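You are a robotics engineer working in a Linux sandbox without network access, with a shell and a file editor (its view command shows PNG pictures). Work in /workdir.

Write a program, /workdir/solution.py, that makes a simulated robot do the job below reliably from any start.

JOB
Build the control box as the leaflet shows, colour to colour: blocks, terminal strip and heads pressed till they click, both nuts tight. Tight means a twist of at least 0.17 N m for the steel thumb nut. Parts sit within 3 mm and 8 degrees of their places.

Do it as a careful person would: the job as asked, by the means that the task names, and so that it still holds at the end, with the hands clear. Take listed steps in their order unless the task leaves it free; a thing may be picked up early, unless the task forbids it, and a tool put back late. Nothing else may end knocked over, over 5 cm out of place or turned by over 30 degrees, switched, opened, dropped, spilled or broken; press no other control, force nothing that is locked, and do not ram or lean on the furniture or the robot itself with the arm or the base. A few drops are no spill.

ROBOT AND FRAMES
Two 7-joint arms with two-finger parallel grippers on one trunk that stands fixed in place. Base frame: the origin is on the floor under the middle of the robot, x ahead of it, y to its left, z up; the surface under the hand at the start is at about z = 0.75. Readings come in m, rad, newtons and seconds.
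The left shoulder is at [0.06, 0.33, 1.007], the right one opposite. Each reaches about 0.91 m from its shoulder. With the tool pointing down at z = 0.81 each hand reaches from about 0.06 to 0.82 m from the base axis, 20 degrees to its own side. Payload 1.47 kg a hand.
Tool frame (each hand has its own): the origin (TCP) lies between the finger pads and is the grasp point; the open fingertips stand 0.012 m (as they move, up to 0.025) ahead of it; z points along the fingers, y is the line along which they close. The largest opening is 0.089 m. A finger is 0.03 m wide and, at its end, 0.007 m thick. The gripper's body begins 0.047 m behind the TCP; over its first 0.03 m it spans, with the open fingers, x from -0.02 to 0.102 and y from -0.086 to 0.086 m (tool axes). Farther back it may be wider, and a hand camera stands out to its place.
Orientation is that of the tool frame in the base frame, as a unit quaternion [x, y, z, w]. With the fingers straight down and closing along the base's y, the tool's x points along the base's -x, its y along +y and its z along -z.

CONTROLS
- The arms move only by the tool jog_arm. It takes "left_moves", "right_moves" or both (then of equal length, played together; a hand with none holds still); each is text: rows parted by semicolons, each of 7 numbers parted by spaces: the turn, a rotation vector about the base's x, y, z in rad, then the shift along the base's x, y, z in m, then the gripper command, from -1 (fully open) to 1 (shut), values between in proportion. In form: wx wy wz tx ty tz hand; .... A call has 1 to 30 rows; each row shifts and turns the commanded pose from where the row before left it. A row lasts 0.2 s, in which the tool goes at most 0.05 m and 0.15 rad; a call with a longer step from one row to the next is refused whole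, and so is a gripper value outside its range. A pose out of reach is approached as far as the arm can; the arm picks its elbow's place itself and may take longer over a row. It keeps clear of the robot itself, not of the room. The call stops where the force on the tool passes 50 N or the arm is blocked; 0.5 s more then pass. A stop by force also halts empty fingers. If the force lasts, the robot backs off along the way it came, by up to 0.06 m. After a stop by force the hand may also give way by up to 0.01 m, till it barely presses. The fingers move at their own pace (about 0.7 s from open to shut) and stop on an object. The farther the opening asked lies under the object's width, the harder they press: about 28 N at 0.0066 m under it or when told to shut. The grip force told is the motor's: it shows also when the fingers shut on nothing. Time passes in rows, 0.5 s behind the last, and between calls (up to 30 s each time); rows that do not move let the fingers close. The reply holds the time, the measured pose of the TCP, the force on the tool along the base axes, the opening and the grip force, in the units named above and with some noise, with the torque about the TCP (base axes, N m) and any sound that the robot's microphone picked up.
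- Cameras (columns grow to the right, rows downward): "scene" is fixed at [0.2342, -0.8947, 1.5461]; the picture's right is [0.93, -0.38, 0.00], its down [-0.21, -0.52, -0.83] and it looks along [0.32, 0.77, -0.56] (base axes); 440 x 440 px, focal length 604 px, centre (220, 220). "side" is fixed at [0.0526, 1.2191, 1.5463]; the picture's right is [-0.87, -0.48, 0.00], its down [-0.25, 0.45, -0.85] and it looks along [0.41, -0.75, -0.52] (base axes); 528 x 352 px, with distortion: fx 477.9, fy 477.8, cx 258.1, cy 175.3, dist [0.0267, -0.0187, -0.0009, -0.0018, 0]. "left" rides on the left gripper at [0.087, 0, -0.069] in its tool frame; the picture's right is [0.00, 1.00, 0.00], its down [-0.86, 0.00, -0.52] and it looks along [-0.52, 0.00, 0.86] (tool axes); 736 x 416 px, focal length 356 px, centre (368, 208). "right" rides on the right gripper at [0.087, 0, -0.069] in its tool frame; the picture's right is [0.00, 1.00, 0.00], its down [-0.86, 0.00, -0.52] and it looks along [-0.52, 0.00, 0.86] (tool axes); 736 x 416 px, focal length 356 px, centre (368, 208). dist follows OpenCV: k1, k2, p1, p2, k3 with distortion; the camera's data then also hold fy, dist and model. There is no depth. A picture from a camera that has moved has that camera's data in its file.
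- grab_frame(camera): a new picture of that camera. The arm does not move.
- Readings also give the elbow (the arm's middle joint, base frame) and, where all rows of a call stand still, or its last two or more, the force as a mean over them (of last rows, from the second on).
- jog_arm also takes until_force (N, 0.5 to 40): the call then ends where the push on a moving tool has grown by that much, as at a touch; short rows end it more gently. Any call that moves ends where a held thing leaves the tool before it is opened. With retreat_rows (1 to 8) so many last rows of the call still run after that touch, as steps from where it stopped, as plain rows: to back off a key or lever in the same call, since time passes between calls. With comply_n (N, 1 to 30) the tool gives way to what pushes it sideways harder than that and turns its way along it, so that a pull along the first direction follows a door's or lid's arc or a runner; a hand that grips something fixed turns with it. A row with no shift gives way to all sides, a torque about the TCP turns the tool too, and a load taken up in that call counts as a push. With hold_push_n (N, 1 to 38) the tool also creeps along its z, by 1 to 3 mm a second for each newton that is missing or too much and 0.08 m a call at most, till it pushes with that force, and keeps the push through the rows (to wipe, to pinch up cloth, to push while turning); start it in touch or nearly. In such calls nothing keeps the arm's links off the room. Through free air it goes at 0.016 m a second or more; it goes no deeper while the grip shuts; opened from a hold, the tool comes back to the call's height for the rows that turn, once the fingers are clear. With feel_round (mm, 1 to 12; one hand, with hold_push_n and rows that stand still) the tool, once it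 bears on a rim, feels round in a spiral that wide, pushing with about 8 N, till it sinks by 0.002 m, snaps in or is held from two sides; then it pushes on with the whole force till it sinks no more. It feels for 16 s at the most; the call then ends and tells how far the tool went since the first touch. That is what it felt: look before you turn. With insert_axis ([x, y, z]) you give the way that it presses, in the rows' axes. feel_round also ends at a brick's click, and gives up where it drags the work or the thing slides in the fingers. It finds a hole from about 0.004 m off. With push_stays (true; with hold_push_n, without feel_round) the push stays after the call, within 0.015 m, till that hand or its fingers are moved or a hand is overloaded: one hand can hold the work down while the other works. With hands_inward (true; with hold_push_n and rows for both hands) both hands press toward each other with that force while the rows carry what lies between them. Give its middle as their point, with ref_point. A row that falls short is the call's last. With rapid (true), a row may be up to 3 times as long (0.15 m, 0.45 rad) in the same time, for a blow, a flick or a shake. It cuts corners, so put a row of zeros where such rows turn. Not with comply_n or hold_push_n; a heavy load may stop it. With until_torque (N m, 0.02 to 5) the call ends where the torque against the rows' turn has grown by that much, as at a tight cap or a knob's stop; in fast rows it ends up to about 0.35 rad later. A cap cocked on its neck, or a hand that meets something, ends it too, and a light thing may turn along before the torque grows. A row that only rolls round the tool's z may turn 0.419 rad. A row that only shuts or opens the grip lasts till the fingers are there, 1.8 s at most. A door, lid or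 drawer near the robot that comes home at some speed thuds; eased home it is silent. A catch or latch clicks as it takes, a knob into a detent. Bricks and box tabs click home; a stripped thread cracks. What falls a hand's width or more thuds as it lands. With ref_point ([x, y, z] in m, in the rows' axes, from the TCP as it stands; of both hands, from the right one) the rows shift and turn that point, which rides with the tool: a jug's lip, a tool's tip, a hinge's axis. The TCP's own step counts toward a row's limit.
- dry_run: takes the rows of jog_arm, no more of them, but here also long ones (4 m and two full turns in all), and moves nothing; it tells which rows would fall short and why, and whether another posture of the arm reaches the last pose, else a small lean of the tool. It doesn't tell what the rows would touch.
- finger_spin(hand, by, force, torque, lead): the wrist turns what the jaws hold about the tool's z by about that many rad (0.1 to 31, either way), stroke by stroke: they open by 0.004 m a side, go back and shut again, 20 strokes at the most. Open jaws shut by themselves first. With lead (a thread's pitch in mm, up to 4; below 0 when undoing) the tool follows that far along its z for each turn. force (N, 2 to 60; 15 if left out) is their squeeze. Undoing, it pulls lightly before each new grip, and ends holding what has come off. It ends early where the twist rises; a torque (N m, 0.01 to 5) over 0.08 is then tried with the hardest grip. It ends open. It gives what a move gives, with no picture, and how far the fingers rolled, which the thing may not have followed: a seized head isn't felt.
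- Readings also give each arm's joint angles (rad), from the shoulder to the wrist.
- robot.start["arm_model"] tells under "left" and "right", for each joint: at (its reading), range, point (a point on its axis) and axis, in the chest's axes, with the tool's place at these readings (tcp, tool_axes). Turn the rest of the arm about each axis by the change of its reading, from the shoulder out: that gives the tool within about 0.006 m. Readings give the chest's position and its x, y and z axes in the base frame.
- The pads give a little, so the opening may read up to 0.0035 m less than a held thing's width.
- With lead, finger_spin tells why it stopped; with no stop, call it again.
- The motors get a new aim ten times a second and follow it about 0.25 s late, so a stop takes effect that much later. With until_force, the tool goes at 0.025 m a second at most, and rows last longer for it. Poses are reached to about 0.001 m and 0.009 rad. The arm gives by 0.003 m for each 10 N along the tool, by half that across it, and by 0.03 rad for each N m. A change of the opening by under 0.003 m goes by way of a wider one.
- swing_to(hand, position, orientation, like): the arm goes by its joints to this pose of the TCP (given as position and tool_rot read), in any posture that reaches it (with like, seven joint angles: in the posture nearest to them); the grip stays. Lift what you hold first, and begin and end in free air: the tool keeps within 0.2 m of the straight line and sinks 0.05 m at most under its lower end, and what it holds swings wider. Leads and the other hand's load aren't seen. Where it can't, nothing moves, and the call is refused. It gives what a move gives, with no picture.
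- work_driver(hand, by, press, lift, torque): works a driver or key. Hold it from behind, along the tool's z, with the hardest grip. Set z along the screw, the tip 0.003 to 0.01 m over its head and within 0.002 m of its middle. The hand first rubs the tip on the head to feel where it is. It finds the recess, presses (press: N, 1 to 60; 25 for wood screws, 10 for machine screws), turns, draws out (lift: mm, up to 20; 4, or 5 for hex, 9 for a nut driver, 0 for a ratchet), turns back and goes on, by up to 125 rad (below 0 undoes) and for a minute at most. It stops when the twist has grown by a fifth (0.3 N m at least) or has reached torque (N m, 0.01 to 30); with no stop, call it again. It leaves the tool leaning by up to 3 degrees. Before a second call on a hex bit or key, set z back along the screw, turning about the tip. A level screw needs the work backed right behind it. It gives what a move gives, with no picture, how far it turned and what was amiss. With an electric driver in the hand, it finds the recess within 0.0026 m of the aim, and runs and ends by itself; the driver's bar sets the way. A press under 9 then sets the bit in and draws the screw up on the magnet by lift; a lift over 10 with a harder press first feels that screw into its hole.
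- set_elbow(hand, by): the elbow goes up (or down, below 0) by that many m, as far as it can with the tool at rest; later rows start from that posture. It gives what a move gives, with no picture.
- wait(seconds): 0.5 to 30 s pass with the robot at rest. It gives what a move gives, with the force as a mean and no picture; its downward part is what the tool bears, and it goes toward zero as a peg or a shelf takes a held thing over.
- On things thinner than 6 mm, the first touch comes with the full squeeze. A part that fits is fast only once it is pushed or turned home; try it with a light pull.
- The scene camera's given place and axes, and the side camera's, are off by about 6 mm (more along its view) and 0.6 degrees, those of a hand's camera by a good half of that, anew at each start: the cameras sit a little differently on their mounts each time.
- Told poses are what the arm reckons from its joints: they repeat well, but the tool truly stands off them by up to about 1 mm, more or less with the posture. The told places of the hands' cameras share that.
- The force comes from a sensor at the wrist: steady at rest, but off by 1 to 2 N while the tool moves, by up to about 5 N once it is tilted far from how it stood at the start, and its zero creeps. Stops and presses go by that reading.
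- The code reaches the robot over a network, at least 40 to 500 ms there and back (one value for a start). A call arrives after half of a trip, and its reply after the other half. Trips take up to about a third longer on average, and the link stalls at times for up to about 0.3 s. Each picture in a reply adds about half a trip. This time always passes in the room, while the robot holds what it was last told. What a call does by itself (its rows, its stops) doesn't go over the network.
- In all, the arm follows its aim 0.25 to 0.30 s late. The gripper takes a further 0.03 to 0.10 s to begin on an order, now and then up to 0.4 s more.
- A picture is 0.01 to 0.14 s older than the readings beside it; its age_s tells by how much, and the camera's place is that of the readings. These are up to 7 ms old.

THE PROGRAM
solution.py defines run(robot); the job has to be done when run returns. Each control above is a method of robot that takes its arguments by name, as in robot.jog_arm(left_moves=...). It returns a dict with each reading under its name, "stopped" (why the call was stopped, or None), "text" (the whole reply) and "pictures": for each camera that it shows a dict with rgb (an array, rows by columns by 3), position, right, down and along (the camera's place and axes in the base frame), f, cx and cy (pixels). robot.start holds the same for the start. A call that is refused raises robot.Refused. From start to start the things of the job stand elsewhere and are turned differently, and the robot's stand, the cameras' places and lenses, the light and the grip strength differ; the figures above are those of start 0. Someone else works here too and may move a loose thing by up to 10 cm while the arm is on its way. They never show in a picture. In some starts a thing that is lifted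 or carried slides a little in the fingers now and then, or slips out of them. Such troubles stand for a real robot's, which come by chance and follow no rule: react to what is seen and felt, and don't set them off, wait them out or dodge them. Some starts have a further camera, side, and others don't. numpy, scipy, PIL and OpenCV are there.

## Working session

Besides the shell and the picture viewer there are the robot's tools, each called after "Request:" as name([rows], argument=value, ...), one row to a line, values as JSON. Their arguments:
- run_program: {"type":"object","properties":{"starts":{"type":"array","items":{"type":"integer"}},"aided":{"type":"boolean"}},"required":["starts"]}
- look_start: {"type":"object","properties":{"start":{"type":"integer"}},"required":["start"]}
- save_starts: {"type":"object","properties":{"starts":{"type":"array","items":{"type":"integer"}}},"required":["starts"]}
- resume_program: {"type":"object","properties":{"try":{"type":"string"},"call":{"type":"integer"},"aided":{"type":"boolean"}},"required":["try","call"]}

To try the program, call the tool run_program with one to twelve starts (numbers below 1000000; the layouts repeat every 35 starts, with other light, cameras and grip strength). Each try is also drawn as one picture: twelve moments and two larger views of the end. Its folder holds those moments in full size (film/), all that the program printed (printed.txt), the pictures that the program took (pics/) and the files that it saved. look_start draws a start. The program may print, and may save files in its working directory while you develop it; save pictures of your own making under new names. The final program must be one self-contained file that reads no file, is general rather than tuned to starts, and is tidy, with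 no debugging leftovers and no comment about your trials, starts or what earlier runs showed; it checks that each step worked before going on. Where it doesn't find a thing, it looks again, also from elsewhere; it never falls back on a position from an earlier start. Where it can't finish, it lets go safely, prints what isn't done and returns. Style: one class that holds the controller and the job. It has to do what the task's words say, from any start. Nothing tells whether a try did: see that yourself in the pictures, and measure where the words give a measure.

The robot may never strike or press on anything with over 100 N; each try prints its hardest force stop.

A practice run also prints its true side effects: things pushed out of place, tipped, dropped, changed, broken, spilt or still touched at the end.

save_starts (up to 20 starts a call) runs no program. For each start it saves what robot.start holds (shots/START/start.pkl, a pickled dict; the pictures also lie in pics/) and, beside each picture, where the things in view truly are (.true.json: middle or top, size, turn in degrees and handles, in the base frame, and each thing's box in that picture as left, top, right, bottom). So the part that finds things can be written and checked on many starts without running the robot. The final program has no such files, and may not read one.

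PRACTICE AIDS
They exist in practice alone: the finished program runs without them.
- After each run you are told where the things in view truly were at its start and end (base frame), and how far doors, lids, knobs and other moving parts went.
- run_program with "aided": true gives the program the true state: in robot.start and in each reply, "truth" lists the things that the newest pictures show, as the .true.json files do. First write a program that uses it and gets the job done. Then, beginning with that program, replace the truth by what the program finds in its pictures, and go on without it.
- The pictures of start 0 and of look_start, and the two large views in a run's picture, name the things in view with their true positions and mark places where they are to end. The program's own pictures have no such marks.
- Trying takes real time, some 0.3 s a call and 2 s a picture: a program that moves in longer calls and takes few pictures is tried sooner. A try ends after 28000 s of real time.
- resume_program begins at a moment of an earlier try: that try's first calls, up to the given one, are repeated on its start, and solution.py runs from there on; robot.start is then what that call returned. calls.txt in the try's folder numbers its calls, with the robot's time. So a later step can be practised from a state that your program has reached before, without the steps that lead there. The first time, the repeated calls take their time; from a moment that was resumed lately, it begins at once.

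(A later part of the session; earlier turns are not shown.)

```bash
cd /workdir && wc -l src/*.py dev/wrap.py && cat mk.sh
```

```text
  148 src/a_geom.py
  114 src/b_parts.py
  159 src/c_vision.py
  160 src/d_find.py
  189 src/e_room.py
  660 src/f_job.py
   93 dev/wrap.py
 1523 total
#!/bin/bash
# mk.sh [final] : build solution.py (with the dev logging wrapper unless 'final')
cd /workdir; cat src/*.py > solution.py; [ "$1" = final ] || cat dev/wrap.py >> solution.py; python -m py_compile solution.py; wc -l solution.py
```

```bash
cd /workdir && sed -n 1,420p src/f_job.py
```

```text
# ---------------------------------------------------------------- the job

SURVEYS = [[(x, 0.45) for x in (0.36, 0.49, 0.62, 0.75)] + [(x, 0.15) for x in (0.75, 0.62, 0.49, 0.36)],
           [(x, y) for y in (0.55, 0.3, 0.05) for x in (0.32, 0.45, 0.58, 0.71)]]
SURVEY_GAPS = (0.045, 0.015, 0.089, 0.005, 0.075, 0.01, 0.06, 0.025)
NUDGES = MM * np.array([(0, 0), (0, 0), (1.3, 0), (-1.3, 0), (0, 1.3), (0, -1.3), (2.5, 0), (-2.5, 0)])
RESTS = [np.eye(4), turn(y=np.pi / 2), turn(y=np.pi), turn(x=np.pi / 2), turn(y=-np.pi / 2), turn(x=-np.pi / 2)]
SEEN_WELL = 0.55
RELEASE = 7 * MM
TIGHT, TORQUE_AIM = 0.17, 0.21


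class BoxBuilder:
    """Works with one hand at a time. A step that goes wrong raises RuntimeError and is tried again."""

    def __init__(self, robot):
        self.robot = robot
        self.reading = robot.start
        self.hand = HANDS[0]
        self.openings = dict.fromkeys(HANDS, OPEN)
        self.mounts = dict.fromkeys(HANDS, CAMERA)
        self.things = []
        self.mat = self.furniture = self.last_view = None
        self.anchor = None              # the part by which the box is seen: the base, later the cover
        self.held = self.grip = None    # the part in the fingers, and its pose in the tool's frame
        self.clicked = False

    # ------------------------------------------------------------ state

    @property
    def tool(self):
        pose = shift(*self.reading[f"{self.hand}_position"])
        pose[:3, :3] = Rotation.from_quat(self.reading[f"{self.hand}_tool_rot"]).as_matrix()
        return pose

    @property
    def gap(self):
        return self.reading[f"{self.hand}_finger_gap"]

    @property
    def box(self):
        return self.anchor.pose @ inverse(self.anchor.seat)

    def standing(self, but=None):
        return [thing for thing in self.things if thing is not but and thing is not self.held and not thing.lost]

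    def open_steps(self):
        return [(kind, seat) for kind, seat in STEPS if not any(thing.seat is seat for thing in self.things)]

    def lies_flat(self, thing):
        """Whether a part rests squarely on the bench, or on its seat."""
        floor = TABLE + (0 if thing.seat is None else thing.seat[2, 3])
        return abs(thing.pose[2, :3]).max() > 0.996 and abs(carry(thing.pose, thing.kind.hull)[:, 2].min() - floor) < 0.004

    def bodies(self, view, but):
        """What may hide a part in a view."""
        bodies = [(thing.kind.mesh, thing.pose) for thing in self.standing(but) if apart(thing.pose, view.tool) < 0.35]
        return bodies + ([(self.held.kind.mesh, view.tool @ self.grip)] if self.held and self.held is not but else [])

    def set_pose(self, thing, pose):
        thing.pose, thing.lost = pose, False
        if thing is self.anchor:
            box = self.box
            for other in self.things:
                if other.seat is not None:
                    other.pose = box @ other.seat

    # ------------------------------------------------------------ moving

    def jog(self, poses, **options):
        """Plays one row for each tool pose, and tells why it stopped early, if it did."""
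        command = np.clip(1 - 2 * self.openings[self.hand] / OPEN, -1, 1)
        rows = [" ".join(f"{value:.5f}" for value in (*step_between(a, b), command))
                for a, b in zip([self.tool] + poses, poses)]
        gap = self.gap
        for first in range(0, len(rows), 30):
            self.reading = self.robot.jog_arm(**{f"{self.hand}_moves": ";".join(rows[first:first + 30])}, **options)
            self.clicked |= "snap" in self.reading.get("heard", "")
            if self.held and self.gap < min(gap - 0.003, 0.009):
                self.held.pose, self.held.lost = level(self.tool @ self.grip, TABLE), True
                name, self.held = self.held.kind.name, None
                raise RuntimeError(f"the {name} slipped out of the fingers")
            if self.reading["stopped"]:
                break
        return self.reading["stopped"]

    def follow(self, poses):
        stopped = self.jog(poses + poses[-1:])
        if stopped:
            raise RuntimeError(stopped)

    def move(self, goal):
        self.follow(between(self.hand, self.tool, goal))

    def lower(self, goal, force, step=2 * MM):
        """Goes straight to the goal, or till it meets that force; tells whether it did meet it."""
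        way = step_between(self.tool, goal)
        rows = int(min(np.linalg.norm(way[3:]) / step, 28)) + 1
        return bool(self.jog([stepped(self.tool, way * (row + 1) / rows) for row in range(rows)], until_force=force))

    def close_in(self, goal):
        """Comes to just over the goal in steps, each of which makes up for the joints' play in the last."""
        for height in (0.008, 0.005, 0.003):
            self.move(raised(goal, height))
            if height < 0.008 and apart(self.tool @ self.grip, goal @ self.grip) < 0.3 * MM:
                break

    def wiggle(self):
        """Circles a little under a light push, so that a part slips off a chamfer."""
        circle = [shift(1.2 * MM * np.cos(angle), 1.2 * MM * np.sin(angle), -0.35 * MM * angle) @ self.tool
                  for angle in np.arange(1, 13) * np.pi / 4]
        self.jog(circle + [raised(self.tool, -3.5 * MM)], until_force=12)

    def set_fingers(self, opening):
        self.openings[self.hand] = opening
        self.jog([self.tool] * 2)

    def let_go(self):
        self.set_pose(self.held, self.tool @ self.grip)
        self.held = None
        self.set_fingers(min(self.gap + RELEASE, OPEN))

    def overhead(self, tool):
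        """The tool pose, raised till the hand and its load pass over all that is near or may be moved near."""
        gap = max(self.gap, self.openings[self.hand])
        lowest, span = underside(tool, gap).min(), 0.17
        if self.held:
            lowest = min(lowest, carry(tool @ self.grip, self.held.kind.hull)[:, 2].min())
            span = max(span, self.held.kind.high[0] + 0.11)
        points = np.concatenate([carry(thing.pose, thing.kind.cloud) for thing in self.things if thing is not self.held])
        near = np.linalg.norm(points[:, :2] - tool[:2, 3], axis=1) < span
        tool = raised(tool, max(0, points[near, 2].max(initial=TABLE + 0.04) + 0.015 - lowest))
        return drawn_in(self.hand, tool, 2 * MM - reach_left(self.hand, tool))

    def room_for(self, tool):
        """How far the hand and its load stay from the furniture at a tool pose."""
        points = self.furniture[np.linalg.norm(self.furniture - tool[:3, 3], axis=1) < 0.35]
        room = clearances(self.hand, tool, max(self.gap, self.openings[self.hand]), points).min(initial=1)
        if self.held:
            outside = abs(carry(inverse(tool @ self.grip), points)) - self.held.kind.high
            room = min(room, outside.max(1).min(initial=1))
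        return room

    def travel(self, goal):
        """Goes up, across and round the furniture to a pose over the goal."""
        ends = self.overhead(self.tool), self.overhead(goal)
        enough = min(0.03, *map(self.room_for, ends)) - 3 * MM
        routes = []
        for by in (0, 0.06, 0.12, 0.2, 0.3):
            corners = [self.tool, drawn_in(self.hand, self.tool, by), drawn_in(self.hand, goal, by), goal]
            route = [ends[0]] + [self.overhead(pose) for a, b in zip(corners, corners[1:]) for pose in between(self.hand, a, b)]
            unreachable = sum(reach_left(self.hand, pose) < 0 for pose in route)
            routes.append((min(enough, *map(self.room_for, route)) - 0.01 * unreachable, route))
            if routes[-1][0] >= enough:
                break
        route = max(routes, key=lambda item: item[0])[1]
        self.follow([pose for a, b in zip([self.tool] + route, route) for pose in between(self.hand, a, b)])

    def swing(self, outward, distance=0.45):
        """Takes the plain elbow-up posture, high over the bench."""
        position = SHOULDERS[self.hand] + [distance * np.cos(outward), distance * np.sin(outward), 0.07]
        goal = tool_at(position, outward)
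        if self.furniture is None:
            self.move(raised(self.tool, max(0, position[2] - self.tool[2, 3])))
        else:
            self.travel(goal)
        self.reading = self.robot.swing_to(
            hand=self.hand, position=position.tolist(), orientation=Rotation.from_matrix(goal[:3, :3]).as_quat().tolist(),
            like=[float(-SIDES[self.hand] * outward), 0, 0, 1.8, 0, 1.4, 0])

    def park(self):
        self.swing(0.9 * SIDES[self.hand])

    def use(self, hand):
        if hand != self.hand:
            self.park()
            self.hand = hand
        elif abs(self.reading[f"{hand}_joint angles"][2]) > 1.1:
            self.swing(bearing(hand, self.tool[:3, 3]), 0.52)

    # ------------------------------------------------------------ looking

    def look(self):
        self.reading = self.robot.wait(seconds=0.5)
        picture = self.robot.grab_frame(camera=self.hand)["pictures"][self.hand]
        self.last_view = make_view(picture, self.tool[:3, 3], self.gap, self.mounts[self.hand])
        return self.last_view

    def survey(self, places):
        """Pictures straight down on the whole bench; they also tell how the cameras sit."""
        views = []
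        for self.hand in HANDS:
            own = []
            for index, (x, y) in enumerate(places):
                self.openings[self.hand] = SURVEY_GAPS[index % len(SURVEY_GAPS)]
                self.move(tool_at((x, y * SIDES[self.hand], TABLE + 0.33), 0, 0.54))
                own.append(self.look())
            self.mounts[self.hand] = fit_mount(own)
            for view in own:
                view.pose = view.tool @ self.mounts[self.hand]
            self.park()
            views += own
        return views

    def take_stock(self):
        for self.hand in HANDS:
            self.park()
        views = []
        for places in SURVEYS:
            views += self.survey(places)
            self.things = find_kit(views)
            if len(self.things) == len(STEPS) + 1:
                break
        self.anchor = next((thing for thing in self.things if thing.kind is BASE), None)
        if not self.anchor:
            raise RuntimeError("the base is nowhere to be seen")
        self.anchor.seat = np.eye(4)
        self.mat = mat_cells(views, self.things)
        self.furniture = furniture_cloud(self.mat)

    def strays(self, view, thing, within, rests=RESTS[:1], spread=STANDING):
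        """Sightings of a part's kind on the mat where no other part is known to be."""
        others = [other for other in self.standing(thing) if other.seat is None or thing is not self.anchor]
        on_mat = CELLS[self.mat][:, :2]
        return [fit for fit in sightings(view, thing.kind, [(o.kind.mesh, o.pose) for o in others], rests, spread)
                if apart(fit.pose, thing.pose) < within and not any(overlapping(fit, other) for other in others)
                and abs(on_mat - fit.pose[:2, 3]).max(1).min() < CELL]

    def locate(self, view, thing):
        """Measures a part where it was, else looks for it nearby; tells whether it was seen."""
        height = TABLE + (0 if thing.seat is None else thing.seat[2, 3])
        plain = tilt(thing.pose) < 0.08 and abs(thing.pose[2, 3] - height) < 0.004
        fit = fit_pose(view, thing.kind, level(thing.pose, height) if plain else thing.pose,
                       self.bodies(view, thing), STANDING if plain else FREE)
        if fit.support < 0.7:
            moved = [other for other in self.strays(view, thing, 0.16, [shift(z=height - TABLE)]) if other.seen > 30]
            fit = max([fit] + [other for other in moved if other.support > 0.62], key=lambda fit: fit.support)
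        if fit.support > SEEN_WELL:
            self.set_pose(thing, fit.pose)
        return fit.support > SEEN_WELL

    def check_surroundings(self, target):
        """Looks at a part and its neighbours; tells whether all of them are still where they were."""
        view = self.look()
        near = [thing for thing in self.standing(target)
                if (thing.seat is None or thing is self.anchor) and apart(thing.pose, view.tool) < 0.25]
        before = [(thing, thing.pose) for thing in near + [target] if thing]
        if self.held:
            self.measure_grip(view)
        if target and not self.locate(view, target):
            self.search(target)
            return False
        for thing in near:
            self.locate(view, thing)
        return all(apart(thing.pose, pose) < 0.007 for thing, pose in before)

    def search(self, thing):
        """Looks from several places, near ones first, for a part that was moved or has fallen."""
        thing.lost = True
        rests = RESTS[:1 if thing.kind.high[0] > 0.1 else {ROUND: 3, 2: 4, 1: 6}[thing.kind.ways]]
        if thing is self.anchor:
            rests = [shift(z=thing.seat[2, 3])]
        x, y = thing.pose[:2, 3]
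        spots = [(x - 0.07 + dx, y + dy, height) for dx, dy, height in (
            (0, 0, 0.16), (0, 0, 0.3), (-0.1, 0, 0.2), (0, 0.12, 0.2), (0, -0.12, 0.2), (0.1, 0, 0.3))]
        spots += [(x, y * SIDES[hand], 0.3) for hand in HANDS for x, y in SURVEYS[0] if not self.held]
        for x, y, height in spots:
            goal = tool_at((np.clip(x, 0.3, 0.75), y, TABLE + height), 0, 0.4)
            if not self.held:
                self.use(min(HANDS, key=lambda hand: 0.2 * (hand != self.hand) - reach_left(hand, goal)))
                self.openings[self.hand] = OPEN
            self.travel(goal if self.room_for(goal) > 0.02 else raised(goal, 0.33 - height))
            fit = max(self.strays(self.look(), thing, 1.5, rests), key=lambda fit: fit.support, default=None)
            if fit and fit.support > 0.65:
                return self.set_pose(thing, fit.pose)
        raise LookupError(f"the {thing.kind.name} is nowhere to be seen")

    def measure_grip(self, view):
        """Measures how the held part sits in the fingers: as it was gripped, or slid along the pads."""
        def fit(sunk, swung, spread):
            guess = raised(pads @ turn(y=swung) @ inverse(pads) @ expected, -sunk * MM)
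            return fit_pose(lenient(view), self.held.kind, guess, others, spread, (10, 5, 3, 2), level(pads, 0)[:3, :3])

        others, expected = self.bodies(view, self.held), view.tool @ self.grip
        pads = view.tool @ shift(z=tip_of(self.gap) - 7 * MM)
        best = fit(0, 0, GRIPPED)
        moved = apart(best.pose, expected) > 1.2 * MM
        if moved or best.support < 0.72:
            slid = max((fit(sunk, swung, SLID) for sunk in (0, 3, 7, -3) for swung in (0, 0.15, -0.15, 0.3, -0.3)),
                       key=lambda fit: fit.support - 10 * abs(fit.pose[2, 3] - expected[2, 3]))
            if slid.support > best.support + (-0.02 if moved else 0.12):
                best = slid
        if best.support < 0.4:
            raise RuntimeError(f"the {self.held.kind.name} does not sit as it was gripped")
        self.grip = inverse(view.tool) @ best.pose

    def vantage(self, tool, seat):
        """A pose near the tool pose from which the held part leaves enough of the box in sight."""
        def cost(pose):
            if effort(self.hand, pose) == np.inf or self.room_for(pose) < 0.008:
                return np.inf
            view = Record(**{**vars(self.last_view), "tool": pose, "pose": pose @ self.mounts[self.hand]})
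            bodies = [(self.anchor.kind.mesh, self.anchor.pose), (finger_mesh(self.gap), pose)] + self.bodies(view, self.anchor)
            far_end = carry(self.box @ seat, (self.held.kind.high[0], 0, 0))
            return doubt(view, bodies, far_end) + 0.002 * apart(pose, tool)

        offsets = (0, 0), (-0.04, 0), (-0.09, 0), (0, 0.04), (0, -0.04), (0, 0.08), (0, -0.08)
        return min((self.overhead(shift(*(tool[:2, :2] @ offset)) @ tool) for offset in offsets), key=cost)

    # ------------------------------------------------------------ planning

    def hindrance(self, hand, tool, gap, thing):
        """The cost of what crowds the hand at a pose, and a loose part that is in its way, if any."""
        if underside(tool, gap)[1:].min() < TABLE + 0.004 or reach_left(hand, raised(tool, 0.06)) < 0:
            return np.inf, None
        points = self.furniture[np.linalg.norm(self.furniture - tool[:3, 3], axis=1) < 0.35]
        room = clearances(hand, tool, gap, points).min(initial=1)
        cost, blocker = np.inf if room < 0.006 else 2 * max(0, 1 - room / 0.03), None
        for other in self.standing(thing):
            if cost < np.inf and apart(other.pose, tool) < other.kind.high[0] + 0.13 + 0.2 * lean_of(tool):
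                room = clearances(hand, tool, gap, carry(other.pose, other.kind.cloud)).min()
                cost += (1.5 if other.seat is None or thing.seat is None else 0.6) * np.clip(1 - room / 0.01, 0, 1) ** 2
                if other.seat is not None and room < (-2 * MM if self.held else 0):
                    cost = np.inf
                elif other.seat is None and room < 1.5 * MM:
                    cost, blocker = cost + 5 + 40 * other.kind.high[0], other
        return cost, blocker

    def plan_release(self, hand, thing, grip, width, goals):
        """The best of the goals at which a hand can let go of a part that it holds in this way."""
        options = []
        for goal in goals:
            tool = goal.pose @ inverse(grip)
            if lean_of(tool) <= goal.most_lean and abs(tool[2, 1]) < 0.2:
                options.append((goal.cost + 1.5 * effort(hand, tool), tool, goal))
        best = Record(cost=np.inf)
        for least, tool, goal in sorted(options, key=lambda option: option[0]):
            if least >= best.cost:
                break
            cost, blocker = self.hindrance(hand, tool, width + RELEASE, thing)
            if least + cost < best.cost and self.leads_on(thing, goal):
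                best = Record(cost=least + cost, blocker=blocker, goal=goal.pose)
        return best

    def leads_on(self, thing, goal):
        """Whether a part that is set down at a goal can be taken on from there, if it has to be."""
        if goal.onward is not None:
            pose, thing.pose = thing.pose, goal.pose
            plan = self.plan(thing, goal.onward)
            thing.pose, goal.onward = pose, None
            if plan.cost == np.inf:
                goal.cost = np.inf
        return goal.cost < np.inf

    def plan(self, thing, goals):
        """The hand and the grasp that bring a part most easily to one of the goals."""
        options = [(effort(hand, grasp.tool) + 0.1 * (hand != self.hand), hand, grasp)
                   for grasp in grasps_of(thing) for hand in HANDS]
        best, releases = Record(cost=np.inf), {}
        for least, hand, grasp in sorted(options, key=lambda option: option[0]):
            if least >= best.cost:
                break
            key = hand, *grasp.grip.round(3).ravel()
            if key not in releases:
                releases[key] = self.plan_release(hand, thing, grasp.grip, grasp.width, goals)
            for margin, extra in ((0.014, 0), (0.006, 0.5)):
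                known, opening = least + releases[key].cost + extra, min(grasp.span + margin, OPEN)
                cost, blocker = self.hindrance(hand, grasp.tool, opening, thing) if known < best.cost else (0, None)
                if known + cost < best.cost:
                    best = Record(cost=known + cost, thing=thing, hand=hand, hold=inverse(thing.pose) @ grasp.tool,
                                  width=grasp.width, opening=opening, blocker=blocker or releases[key].blocker)
        return best

    def seat_goals(self, kind, seat):
        """The poses in which a part is let go on the box. A nut is spun about the tool's own axis."""
        return [Record(pose=raised(self.box @ seat @ turn(z=2 * np.pi * way / kind.ways), kind.short), cost=0,
                       most_lean=0.07 if kind is NUT else 0.45 if self.held else 0.3, onward=None)
                for way in range(kind.ways)]

    def hands_for(self, kind, seat):
        """The hands that can put a part on its seat with the tool upright."""
        part = Record(kind=kind, pose=np.eye(4), seat=seat)
        grasp = [grasp for grasp in grasps_of(part) if lean_of(grasp.tool) < 0.01][-1]
        goals = self.seat_goals(kind, seat)
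        if kind is NUT and any(clearances(HANDS[0], goal.pose @ grasp.tool, 0.04, self.furniture).min() < 0.008 for goal in goals):
            return []
        return [hand for hand in HANDS if reach_left(hand, raised(goals[0].pose @ grasp.tool, 0.06)) > 0.004
                and self.plan_release(hand, part, grasp.grip, grasp.width, goals).cost < np.inf]

    def free_room(self, thing):
        """For each cell, how far it is from the edge of the mat and from all but this part."""
        others = [distance_from(other.kind, other.pose) for other in self.standing(thing)]
        if thing is not self.anchor:
            others.append(distance_from(GLAND, self.box @ shift(0.14)))
        return np.min(others + [ndimage.distance_transform_edt(self.mat) * CELL - 0.01], axis=0)

    def bench_goals(self, thing, ways, costs, onward=None):
        """The best free places on the bench, one for each zone, for a part turned in any of these ways."""
        points, radius = spine(thing.kind, ways[0])
        room = self.free_room(thing)
        spare = np.min([ndimage.shift(room, -point / CELL, order=0) for point in points - points.mean(0)], axis=0) - radius
        costs = costs + np.where(spare > 0.006, 3 * np.clip(1 - spare / 0.05, 0, 1) ** 2, np.inf)
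        goals = []
        for cell in ndimage.minimum_position(costs, ZONES, np.unique(ZONES[costs < np.inf])) if costs.min() < np.inf else []:
            for way in ways:
                spot = CELLS[cell][:2] - spine(thing.kind, way)[0].mean(0)
                pose = shift(*spot, TABLE - carry(way, thing.kind.hull)[:, 2].min()) @ way
                goals.append(Record(pose=pose, cost=costs[cell], most_lean=1.15, onward=onward))
        return goals

    def stopover_goals(self, thing):
        """Places on the bench that bring a part on: within reach of the other hand, or nearer to upright."""
        if thing is self.anchor:
            return self.base_goals()
        seat = next(seat for kind, seat in self.open_steps() if kind is thing.kind)
        here, there = (np.linalg.norm(CELLS[..., :2] - pose[:2, 3], axis=2) for pose in (thing.pose, self.box @ seat))
        reach = np.any([within_reach(hand) for hand in self.hands_for(thing.kind, seat) or HANDS], axis=0)
        yaws = [turn(z=heading(self.box) + way * np.pi / 6) for way in range(12)]
```

```bash
cd /workdir && sed -n 420,660p src/f_job.py
```

```text
        yaws = [turn(z=heading(self.box) + way * np.pi / 6) for way in range(12)]
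        goals, onward = [], self.seat_goals(thing.kind, seat)
        for quarters in range(quarters_of(thing.pose) + 1):
            costs = np.where(reach, 1.5 * here + there + 5 * quarters, np.inf)
            if thing is not self.held and quarters == quarters_of(thing.pose) and self.lies_flat(thing):
                costs[here < 0.04] = np.inf
            ways = [yaw @ rest for yaw in yaws for rest in RESTS if quarters_of(rest) == quarters]
            groups = [[way] for way in ways] if thing.kind is COVER else [ways]
            onward = [goal for group in groups for goal in self.bench_goals(thing, group, costs, onward)]
            goals += onward
        return goals

    def base_goals(self):
        """Places for the base where every seat is in reach, best of both hands."""
        far = ndimage.distance_transform_edt(self.mat | (np.cumsum(self.mat, axis=0) <= 20)) * CELL
        goals = []
        for yaw in np.arange(36) * np.pi / 18:
            costs = 2 * np.linalg.norm(CELLS[..., :2] - self.box[:2, 3], axis=2) + 0.3 * abs(wrap(yaw - heading(self.box)))
            for offset in np.outer((-0.1, 0, 0.14), (np.cos(yaw), np.sin(yaw))):
                costs = costs + np.choose(sum(within_reach(hand, offset) * 1 for hand in HANDS), (np.inf, 0.6, 0))
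                costs[ndimage.shift(far, -offset / CELL, order=0) < 0.12] = np.inf
            goals += self.bench_goals(self.anchor, [turn(z=yaw)], costs)
        return goals

    # ------------------------------------------------------------ handling

    def pick(self, plan):
        """Takes a part as planned; tells whether it did, or found the bench changed."""
        thing = plan.thing
        self.use(plan.hand)
        self.move(self.overhead(self.tool))
        self.openings[self.hand] = plan.opening
        self.travel(thing.pose @ plan.hold)
        if not self.check_surroundings(thing):
            return False
        tool = thing.pose @ plan.hold
        for height in (carry(thing.pose, thing.kind.hull)[:, 2].max() + 0.003 - underside(tool, plan.opening)[0], 0):
            if self.lower(raised(tool, height), 5, 4 * MM) and self.tool[2, 3] > tool[2, 3] + 1.5 * MM:
                raise RuntimeError(f"the fingers met something on the way to the {thing.kind.name}")
        self.set_fingers(0)
        if not -0.004 < self.gap - plan.width < 0.002:
            self.set_fingers(plan.opening)
            raise RuntimeError(f"the fingers did not close on the {thing.kind.name} as expected")
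        self.held, self.grip = thing, squared(thing.kind, inverse(self.tool) @ thing.pose)
        self.clicked = False
        return True

    def release_pose(self, goals):
        release = self.plan_release(self.hand, self.held, self.grip, self.gap, goals)
        if release.cost == np.inf or release.blocker:
            raise RuntimeError(f"there is no way to let go of the {self.held.kind.name} as it is held")
        return release.goal

    def put_down(self):
        """Sets the held part on a free place of the bench."""
        self.held.pose = self.tool @ self.grip
        for _ in range(3):
            goal = self.release_pose(self.stopover_goals(self.held))
            self.travel(goal @ inverse(self.grip))
            if self.check_surroundings(None):
                break
        self.lower(raised(goal @ inverse(self.grip), 0.006), 5, 4 * MM)
        self.lower(raised(goal @ inverse(self.grip), -0.004), 2.5, MM)
        self.let_go()

    def make_way(self, plan):
        """Carries out a plan that ends on the bench, or first moves what is in its way."""
        for _ in range(3):
            if plan.cost < np.inf and plan.blocker:
                plan = self.plan(plan.blocker, self.stopover_goals(plan.blocker))
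        if plan.cost == np.inf or plan.blocker:
            raise RuntimeError("no hand can get at the part")
        if self.pick(plan):
            self.put_down()

    def insert(self, seat):
        """Brings the held part over its seat and lowers it in, trying again if it lands on a rim."""
        def aim(height):
            return raised(self.box @ place @ inverse(self.grip), height)

        def goes_in(force):
            self.lower(raised(self.tool, aim(-2 * MM)[2, 3] - self.tool[2, 3]), force)
            return self.tool[2, 3] < aim(2.5 * MM)[2, 3]

        kind, settled = self.held.kind, False
        entry = kind.entry - kind.short
        for nudge in NUDGES:
            for _ in range(0 if settled else 4):
                place = inverse(self.box) @ self.release_pose(self.seat_goals(kind, seat))
                self.travel(self.vantage(aim(0), seat))
                if self.check_surroundings(self.anchor):
                    break
            if not settled:
                self.travel(aim(entry))
            self.move(aim(entry + 0.012))
            view = self.look()
            self.measure_grip(view)
            fit = fit_pose(lenient(view), self.anchor.kind, self.anchor.pose, self.bodies(view, self.anchor), KNOWN, (5, 3, 2))
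            settled = (fit.support > 0.45 or fit.seen < 40) and lean_of(aim(0)) < self.seat_goals(kind, seat)[0].most_lean
            if settled:
                self.set_pose(self.anchor, fit.pose)
                self.close_in(shift(*self.tool[:2, :2] @ nudge) @ aim(entry))
                if goes_in(3):
                    return
                self.wiggle()
                if goes_in(8):
                    return
                self.move(raised(self.tool, aim(entry + 0.006)[2, 3] - self.tool[2, 3]))
        raise RuntimeError(f"the {kind.name} does not go into its place")

    def press_home(self):
        for force in (14, 19, 24, 30):
            if not self.clicked:
                self.lower(raised(self.tool, -0.022), force, MM)
        if not self.clicked:
            raise RuntimeError(f"the {self.held.kind.name} did not click")

    def twist(self):
        """The torque about the upright tool; it reads true only at rest."""
        self.reading = self.robot.wait(seconds=0.7)
        return self.reading[f"{self.hand}_torque"][2]

    def spin_down(self):
        """Spins the held nut down its stud till the twist rises."""
        nut, self.held = self.held, None
        nut.pose, self.openings[self.hand] = self.tool @ self.grip, 2 * NUT.high[0] + 0.012
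        for _ in range(6):
            self.reading = self.robot.finger_spin(hand=self.hand, by=12, force=15, torque=0.13, lead=1.0)
            if self.reading["stopped"]:
                break
        if "torque asked" not in (self.reading["stopped"] or ""):
            nut.lost = True
            self.set_fingers(self.openings[self.hand])
            raise RuntimeError("the nut did not run down its stud")

    def tighten(self, seat):
        """Turns the nut on with the hardest grip, bit by bit, and measures the twist after each bit."""
        opening, most = self.openings[self.hand], 0
        for _ in range(4):
            position = (*self.tool[:2, 3], (self.box @ seat)[2, 3] + 3 * MM + tip_of(2 * NUT.high[0]))
            self.move(tool_at(position, bearing(self.hand, position) + 0.6))
            slack = self.twist()
            self.set_fingers(0)
            for _ in range(24):
                if most < TORQUE_AIM:
                    self.jog([self.tool @ turn(z=0.05)])
                    most = max(most, self.twist() - slack)
            self.set_fingers(opening)
            if most > TIGHT + 0.005:
                return
        raise LookupError(f"the fingers slip on the nut at a twist of {most:.2f} N m")

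    def confirm(self, thing, seat):
        """Checks in a picture, from other places if need be, that a part sits in its place."""
        above = self.overhead(self.tool)
        for offset in ((0, 0), (0, 0.04), (-0.04, -0.04)):
            self.travel(shift(*above[:2, :2] @ offset) @ above)
            view = lenient(self.look())
            self.locate(view, self.anchor)
            place = self.box @ seat
            fit = fit_pose(view, thing.kind, place, self.bodies(view, thing), SEATED)
            if fit.support > 0.5 and np.linalg.norm((fit.pose - place)[:3, 3]) < 3 * MM and tilt(fit.pose) < np.radians(8):
                thing.pose, thing.seat = place, seat
                return
        thing.lost = True
        raise RuntimeError(f"the {thing.kind.name} does not sit in its place")

    def fit_part(self, kind, seat):
        """Makes one move toward getting a part of this kind on the seat; tells whether it is there."""
        for thing in self.things:
            if thing.lost and (thing.kind is kind or thing is self.anchor):
                self.search(thing)
        loose = [thing for thing in self.standing() if thing.seat is None]
        in_the_way = [thing for thing in loose if thing.kind is not kind
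                      and overlapping(thing, Record(kind=kind, pose=self.box @ seat), 1.0)]
        parts = in_the_way or [thing for thing in loose if thing.kind is kind]
        if not parts:
            raise RuntimeError(f"no {kind.name} was found")
        plan = min((self.plan(thing, [] if in_the_way else self.seat_goals(kind, seat)) for thing in parts), key=cost_of)
        if plan.cost > 4:
            stopover = min((self.plan(thing, self.stopover_goals(thing)) for thing in parts), key=cost_of)
            if stopover.cost + 2.5 < plan.cost or plan.cost == np.inf:
                return self.make_way(stopover)
        if plan.blocker:
            return self.make_way(plan)
        if not self.pick(plan):
            return False
        self.insert(seat)
        if kind.clicks:
            self.press_home()
        if kind is NUT:
            self.spin_down()
            self.tighten(seat)
        else:
            self.let_go()
        self.confirm(plan.thing, seat)
        if kind is COVER:
            self.anchor = plan.thing
        return True

    def place_base(self):
        """Moves the base only if some seat on it is out of reach; tells whether all are in reach."""
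        if self.anchor.lost:
            self.search(self.anchor)
        if all(self.hands_for(kind, seat) for kind, seat in STEPS):
            return True
        return self.make_way(self.plan(self.anchor, self.base_goals()))

    def persist(self, step, *arguments):
        """Repeats a step till it tells that it is done."""
        reason = "it took too many moves"
        for _ in range(12):
            try:
                if self.held:
                    self.put_down()
                if step(*arguments):
                    return
            except (RuntimeError, self.robot.Refused) as setback:
                reason = setback
        raise RuntimeError(reason)

    def build(self):
        try:
            self.take_stock()
            self.persist(self.place_base)
            for kind, seat in self.open_steps():
                self.persist(self.fit_part, kind, seat)
            print("The control box is built.")
        except (RuntimeError, LookupError, self.robot.Refused) as reason:
            print(f"Stopped, as {reason}. Not done: {', '.join(kind.name for kind, _ in self.open_steps())}.")
        try:
            if self.held:
                self.lower(raised(self.tool, TABLE - self.tool[2, 3]), 3)
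                self.let_go()
            self.park()
        except (RuntimeError, self.robot.Refused) as reason:
            print(f"The hand could not be taken clear: {reason}.")


def run(robot):
    BoxBuilder(robot).build()
```

```bash
cd /workdir && cat src/a_geom.py src/b_parts.py
```

```text
"""Builds the push-button control box of the leaflet with two arms and their hand cameras.

Every part is a small mesh. Parts are found by colour, and their poses are measured by
fitting the meshes' edges to the hand cameras' pictures: on the table, in the fingers and
on the box. Poses are 4 x 4 matrices in metres; the meshes are written down in millimetres.
"""
from types import SimpleNamespace as Record

import cv2
import numpy as np
from scipy import ndimage
from scipy.spatial import ConvexHull
from scipy.spatial.transform import Rotation

MM = 0.001
TABLE = 0.75
MAT_TOP = TABLE + 3 * MM
HANDS = ("left", "right")
UP = np.array([0.0, 0.0, 1.0])


# ---------------------------------------------------------------- poses

def wrap(angle):
    return (angle + np.pi) % (2 * np.pi) - np.pi


def unit(v):
    return v / np.maximum(np.linalg.norm(v, axis=-1, keepdims=True), 1e-12)


def shift(x=0.0, y=0.0, z=0.0):
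    pose = np.eye(4)
    pose[:3, 3] = x, y, z
    return pose


def turn(x=0.0, y=0.0, z=0.0):
    pose = np.eye(4)
    pose[:3, :3] = cv2.Rodrigues(np.array([x, y, z], float))[0]
    return pose


def inverse(pose):
    back = np.eye(4)
    back[:3, :3] = pose[:3, :3].T
    back[:3, 3] = -pose[:3, 3] @ pose[:3, :3]
    return back


def carry(pose, points):
    return np.asarray(points) @ pose[:3, :3].T + pose[:3, 3]


def heading(pose):
    """Direction of the pose's x axis on the table, taken from its level y axis."""
    return np.arctan2(-pose[0, 1], pose[1, 1])


def tilt(pose):
    return np.arccos(np.clip(pose[2, 2], -1, 1))


def quarters_of(pose):
    """By how many quarter turns a part is tipped: 0 upright, 1 on its side, 2 upside down."""
    return round(tilt(pose) / (np.pi / 2))


def level(pose, height):
    return shift(pose[0, 3], pose[1, 3], height) @ turn(z=heading(pose))


def raised(pose, by):
    return shift(z=by) @ pose


def step_between(a, b):
    """Turn and shift, along the axes that both poses are given in, that lead from a to b."""
    return np.r_[Rotation.from_matrix(b[:3, :3] @ a[:3, :3].T).as_rotvec(), b[:3, 3] - a[:3, 3]]


def apart(a, b):
    """Distance of two poses along the table."""
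    return np.hypot(a[0, 3] - b[0, 3], a[1, 3] - b[1, 3])


def stepped(pose, step):
    moved = turn(*step[:3]) @ pose
    moved[:3, 3] = pose[:3, 3] + step[3:]
    return moved


# ---------------------------------------------------------------- meshes

MAT, BLACK, GREY, RED, GREEN, BLUE, ORANGE, YELLOW, STEEL, ANY = range(10)


def loft(rings, colour, place=np.eye(4)):
    """A closed surface through rings of corners (mm), with sample points along its edges."""
    rings = carry(place, np.array(rings, float)) * MM
    ahead = np.roll(rings, -1, axis=1)
    quads = np.stack([rings[:-1], ahead[:-1], ahead[1:], rings[1:]], axis=2)
    normals = unit(np.cross(quads[:, :, 2] - quads[:, :, 0], quads[:, :, 3] - quads[:, :, 1]))
    start = np.concatenate([rings[:-1], rings[:-1]]).reshape(-1, 3)
    run = np.concatenate([ahead[:-1], rings[1:]]).reshape(-1, 3) - start
    one = np.concatenate([normals, normals]).reshape(-1, 3)
    other = np.concatenate([np.roll(normals, 1, 0), np.roll(normals, 1, 1)]).reshape(-1, 3)
    length = np.linalg.norm(run, axis=1)
    count = np.ceil(length / np.clip(length / 60, 1.6 * MM, None) - 0.4).clip(1).astype(int)
    count[(length < 0.1 * MM) | ((one * other).sum(1) > 0.9999)] = 0
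    edge = np.repeat(np.arange(len(count)), count)
    along = np.concatenate([(np.arange(n) + 0.5) / max(n, 1) for n in count])
    return Record(quads=quads.reshape(-1, 4, 3), normals=normals.reshape(-1, 3),
                  colours=np.full(normals.size // 3, colour),
                  points=start[edge] + run[edge] * along[:, None], tangents=unit(run[edge]),
                  sides=np.stack([one[edge], other[edge]], axis=1))


def turned(profile, colour, place=np.eye(4), corners=32):
    """A body of revolution from its (radius, height) profile."""
    angles = np.arange(corners) * 2 * np.pi / corners
    circle = np.c_[np.cos(angles), np.sin(angles), np.zeros(corners)]
    return loft([circle * r + UP * z for r, z in profile], colour, place)


def boxed(profile, colour, place=np.eye(4)):
    """A body with oblong sections from its (length, width, height) profile."""
    square = np.array([[1, 1, 0], [-1, 1, 0], [-1, -1, 0], [1, -1, 0]]) / 2
    return loft([square * [x, y, 0] + UP * z for x, y, z in profile], colour, place)


def brick(x, y, low, high, colour, place=np.eye(4)):
    return boxed([(0, 0, low), (x, y, low), (x, y, high), (0, 0, high)], colour, place)


def fence(x, y, wall, low, high, colour, place=np.eye(4)):
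    inner = x - 2 * wall, y - 2 * wall
    return boxed([(*inner, low), (x, y, low), (x, y, high), (*inner, high), (*inner, low)],
                 colour, place)


def tube(inner, outer, low, high, colour, place=np.eye(4), corners=32):
    return turned([(inner, low), (outer, low), (outer, high), (inner, high), (inner, low)],
                  colour, place, corners)


def joined(*meshes):
    return Record(**{key: np.concatenate([getattr(m, key) for m in meshes]) for key in vars(meshes[0])})


# ---------------------------------------------------------------- the kit

PITCH, STUD = 52, 97
STATIONS = {RED: -PITCH, GREEN: 0, BLUE: PITCH}
ROUND = 24


def kind_of(name, colour, mesh, grip, ways, entry=0, grip_x=0, grip_top=None, short=0, clicks=False):
    """A kind of part. It looks the same when turned in so many ways; all lengths are in mm.

    grip, grip_top and grip_x bound where the pads go. Coming down, the part first meets the
    box at entry over its seat, and it is let go at short over it.
    """
    corners = mesh.quads.reshape(-1, 3)
    hull = corners[ConvexHull(corners).vertices]
    cloud = mesh.points[np.unique((mesh.points / (3 * MM)).round(), axis=0, return_index=True)[1]]
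    return Record(name=name, colour=colour, mesh=mesh, hull=hull, cloud=cloud, high=hull.max(0), ways=ways,
                  grip=grip * MM, grip_x=grip_x * MM, grip_top=grip_top * MM if grip_top else hull[:, 2].max(),
                  entry=entry * MM, short=short * MM, clicks=clicks)


def dome(radius, low, high):
    return [(radius * np.cos(a), low + (high - low) * np.sin(a)) for a in np.linspace(0, np.pi / 2, 6)]


def terminals(x, y, z, colour, pitch, heights):
    """A chamfered block with three screw heads or buttons on top."""
    body = boxed([(0, 0, 0), (x - 2, y - 2, 0), (x, y, 1), (x, y, z - 1), (x - 2, y - 2, z), (0, 0, z)], colour)
    return joined(body, *[tube(0, 2.85, z, z + height, GREY, shift(y=pitch * (index - 1)), 12)
                          for index, height in enumerate(heights)])


BASE = kind_of("base", BLACK, joined(
    fence(240, 58, 3.2, 0, 24, BLACK), brick(235, 53, 0, 8, BLACK), brick(5, 17, 7, 25, ANY, shift(118.4)),
    *[fence(26.4, 34.4, 2.5, 8, 16, colour, shift(x)) for colour, x in STATIONS.items()],
    fence(20.4, 38.4, 2.5, 8, 16, ORANGE, shift(PITCH / 2)),
    *[turned([(0, 8), (3, 8), (3, 62), (2.2, 63), (0, 63)], STEEL, shift(x), 16) for x in (-STUD, STUD)]),
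    grip=7, grip_top=24, ways=1)
COVER = kind_of("cover", YELLOW, joined(
    brick(240, 58, 0, 30, YELLOW), *[tube(8.5, 12, 30, 50, colour, shift(x)) for colour, x in STATIONS.items()]),
    grip=12, grip_top=30, ways=1, entry=12)
BLOCKS = {colour: kind_of(f"{name} block", colour, terminals(20, 28.2, 34.1, colour, 9.2, (0.8, 1.8, 0.8)),
                          grip=19, grip_top=33, ways=2, entry=8, clicks=True)
          for name, colour in (("red", RED), ("green", GREEN), ("blue", BLUE))}
STRIP = kind_of("terminal strip", ORANGE, terminals(14, 32.2, 32, ORANGE, 10.2, (0.8, 0.8, 0.8)),
                grip=19, grip_top=31, ways=2, entry=8, clicks=True)
GLAND = kind_of("cable gland", GREY, joined(
    brick(3.1, 22.2, 0, 15.5, GREY, shift(-15)), brick(10.1, 22.2, 0, 15.5, GREY, shift(-3.7)),
    brick(6, 14, 0, 15.7, ANY, shift(-11.1)),
    turned([(0, 1.4), (7.8, 1.4), (7.8, 13), (4.6, 16.2), (0, 16.2)], GREY, shift(z=7.7) @ turn(y=np.pi / 2), 24)),
    grip=3, grip_x=7.5, ways=1, entry=17)
NUT = kind_of("thumb nut", GREY,
              turned([(3.2, 0), (6.1, 0), (6.1, 4.3), (11.9, 4.3), (11.9, 15.4), (3.2, 15.4), (3.2, 0)], STEEL),
              grip=4.5, ways=ROUND, entry=9, short=6)
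COLLAR = kind_of("collar", BLACK, turned([(13.5, 0), (19.6, 0), (20.1, 0.5), (20.1, 9.5), (13.5, 9.5), (12.8, 8.8),
                                          (12.8, 0.9), (13.5, 0)], BLACK), grip=2.5, ways=ROUND, entry=20)
PLUNGER = kind_of("plunger", GREY, turned([(0, 0), (6, 0), (7, 1), (7, 39), (6, 40), (0, 40)], GREY, corners=24),
                  grip=27, ways=ROUND, entry=30, short=6)
LAMP = kind_of("pilot lamp", YELLOW, joined(
    turned([(0, 0), (6, 0), (6.9, 1), (6.9, 25.5), (0, 25.5)], STEEL, corners=24),
    turned([(0, 25.5), (6.9, 25.5)] + dome(6.9, 34, 41), YELLOW, corners=24)),
    grip=26, grip_top=36, ways=ROUND, entry=30, short=7)
HEADS = {colour: kind_of(name, colour, turned([(0, 9), (12.5, 9), (12.5, 0), (15.7, 0)] + profile, colour),
                         grip=grip, grip_top=top, ways=ROUND, entry=9, clicks=True)
         for name, colour, grip, top, profile in (
             ("mushroom head", RED, 15, 31, [(15.7, 21.6), (19.9, 21.6), (19.8, 30.7), (16.5, 33.2), (0, 34)]),
             ("start head", GREEN, 8, 24, [(15.7, 24), (14.5, 25), (0, 25.3)]),
             ("lamp lens", BLUE, 6, 20, dome(15.7, 19, 33.7)))}

# The leaflet's steps: what goes where, in the frame of the base.
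STEPS = [(kind, shift(x * MM, 0, z * MM)) for kind, x, z in (
    [(BLOCKS[colour], x, 8) for colour, x in STATIONS.items()]
    + [(GLAND, 129.5, 7.5), (STRIP, PITCH / 2, 8), (COVER, 0, 24), (NUT, -STUD, 54), (NUT, STUD, 54)]
    + [(COLLAR, x, 54) for x in STATIONS.values()]
    + [(PLUNGER, STATIONS[RED], 44), (PLUNGER, STATIONS[GREEN], 44), (LAMP, STATIONS[BLUE], 44)]
    + [(HEADS[colour], x, 65) for colour, x in STATIONS.items()])]


# ---------------------------------------------------------------- the hand

OPEN = 0.089
CAMERA = shift(0.0868, 0, -0.0694) @ turn(y=-0.5436) @ turn(z=np.pi / 2)


def tip_of(gap):
    """How far the fingertips stand ahead of the TCP; they swing on links of 55 mm."""
    return np.sqrt(0.055 ** 2 - (gap / 2 - 0.009) ** 2) - 0.030


def finger_mesh(gap):
    outline = [(14.9, -38), (14.9, -2.7), (13.9, -0.4), (11.6, 0.6)]
    outline += [(-x, z) for x, z in outline[::-1]]
    pad = [[(x * k, y, (z + 20) * k - 20) for x, z in outline] for k, y in ((0, 2.15), (1, 2.15), (1, -0.1), (0, -0.1))]
    pieces = []
    for side in (0, np.pi):
        at = turn(z=side) @ shift(0, 0.5034 * gap / MM, tip_of(gap) / MM - 2)
        pieces += [loft(pad, BLACK, at), brick(30.5, 4.9, -40, 0, BLACK, at @ shift(y=4.6)),
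                   brick(14.6, 9, -45, -9.3, BLACK, at @ shift(y=9.5)),
                   boxed([(0, 0, -62), (36, 60, -62), (34, 30, -36), (0, 0, -36)], ANY, at @ shift(y=17))]
    return joined(*pieces)


def hand_boxes(gap):
    """Boxes round one half of the hand (y > 0), each as its lowest and highest corner."""
    half, tip = gap / 2 / MM, tip_of(gap) / MM
    return MM * np.array([[(-15, half, tip - 40), (15, half + 7, tip)],
                          [(-8, half, tip - 40), (8, half + 14, tip - 10)],
                          [(-17, half, -47), (17, half + 28, tip - 36)],
                          [(-20, -20, -80), (20, half + 45, tip - 50)],
                          [(-22, -50, -80), (104, 50, -47)],
                          [(-46, -55, -125), (118, 55, -60)],
                          [(-50, -50, -290), (50, 50, -80)]])
```

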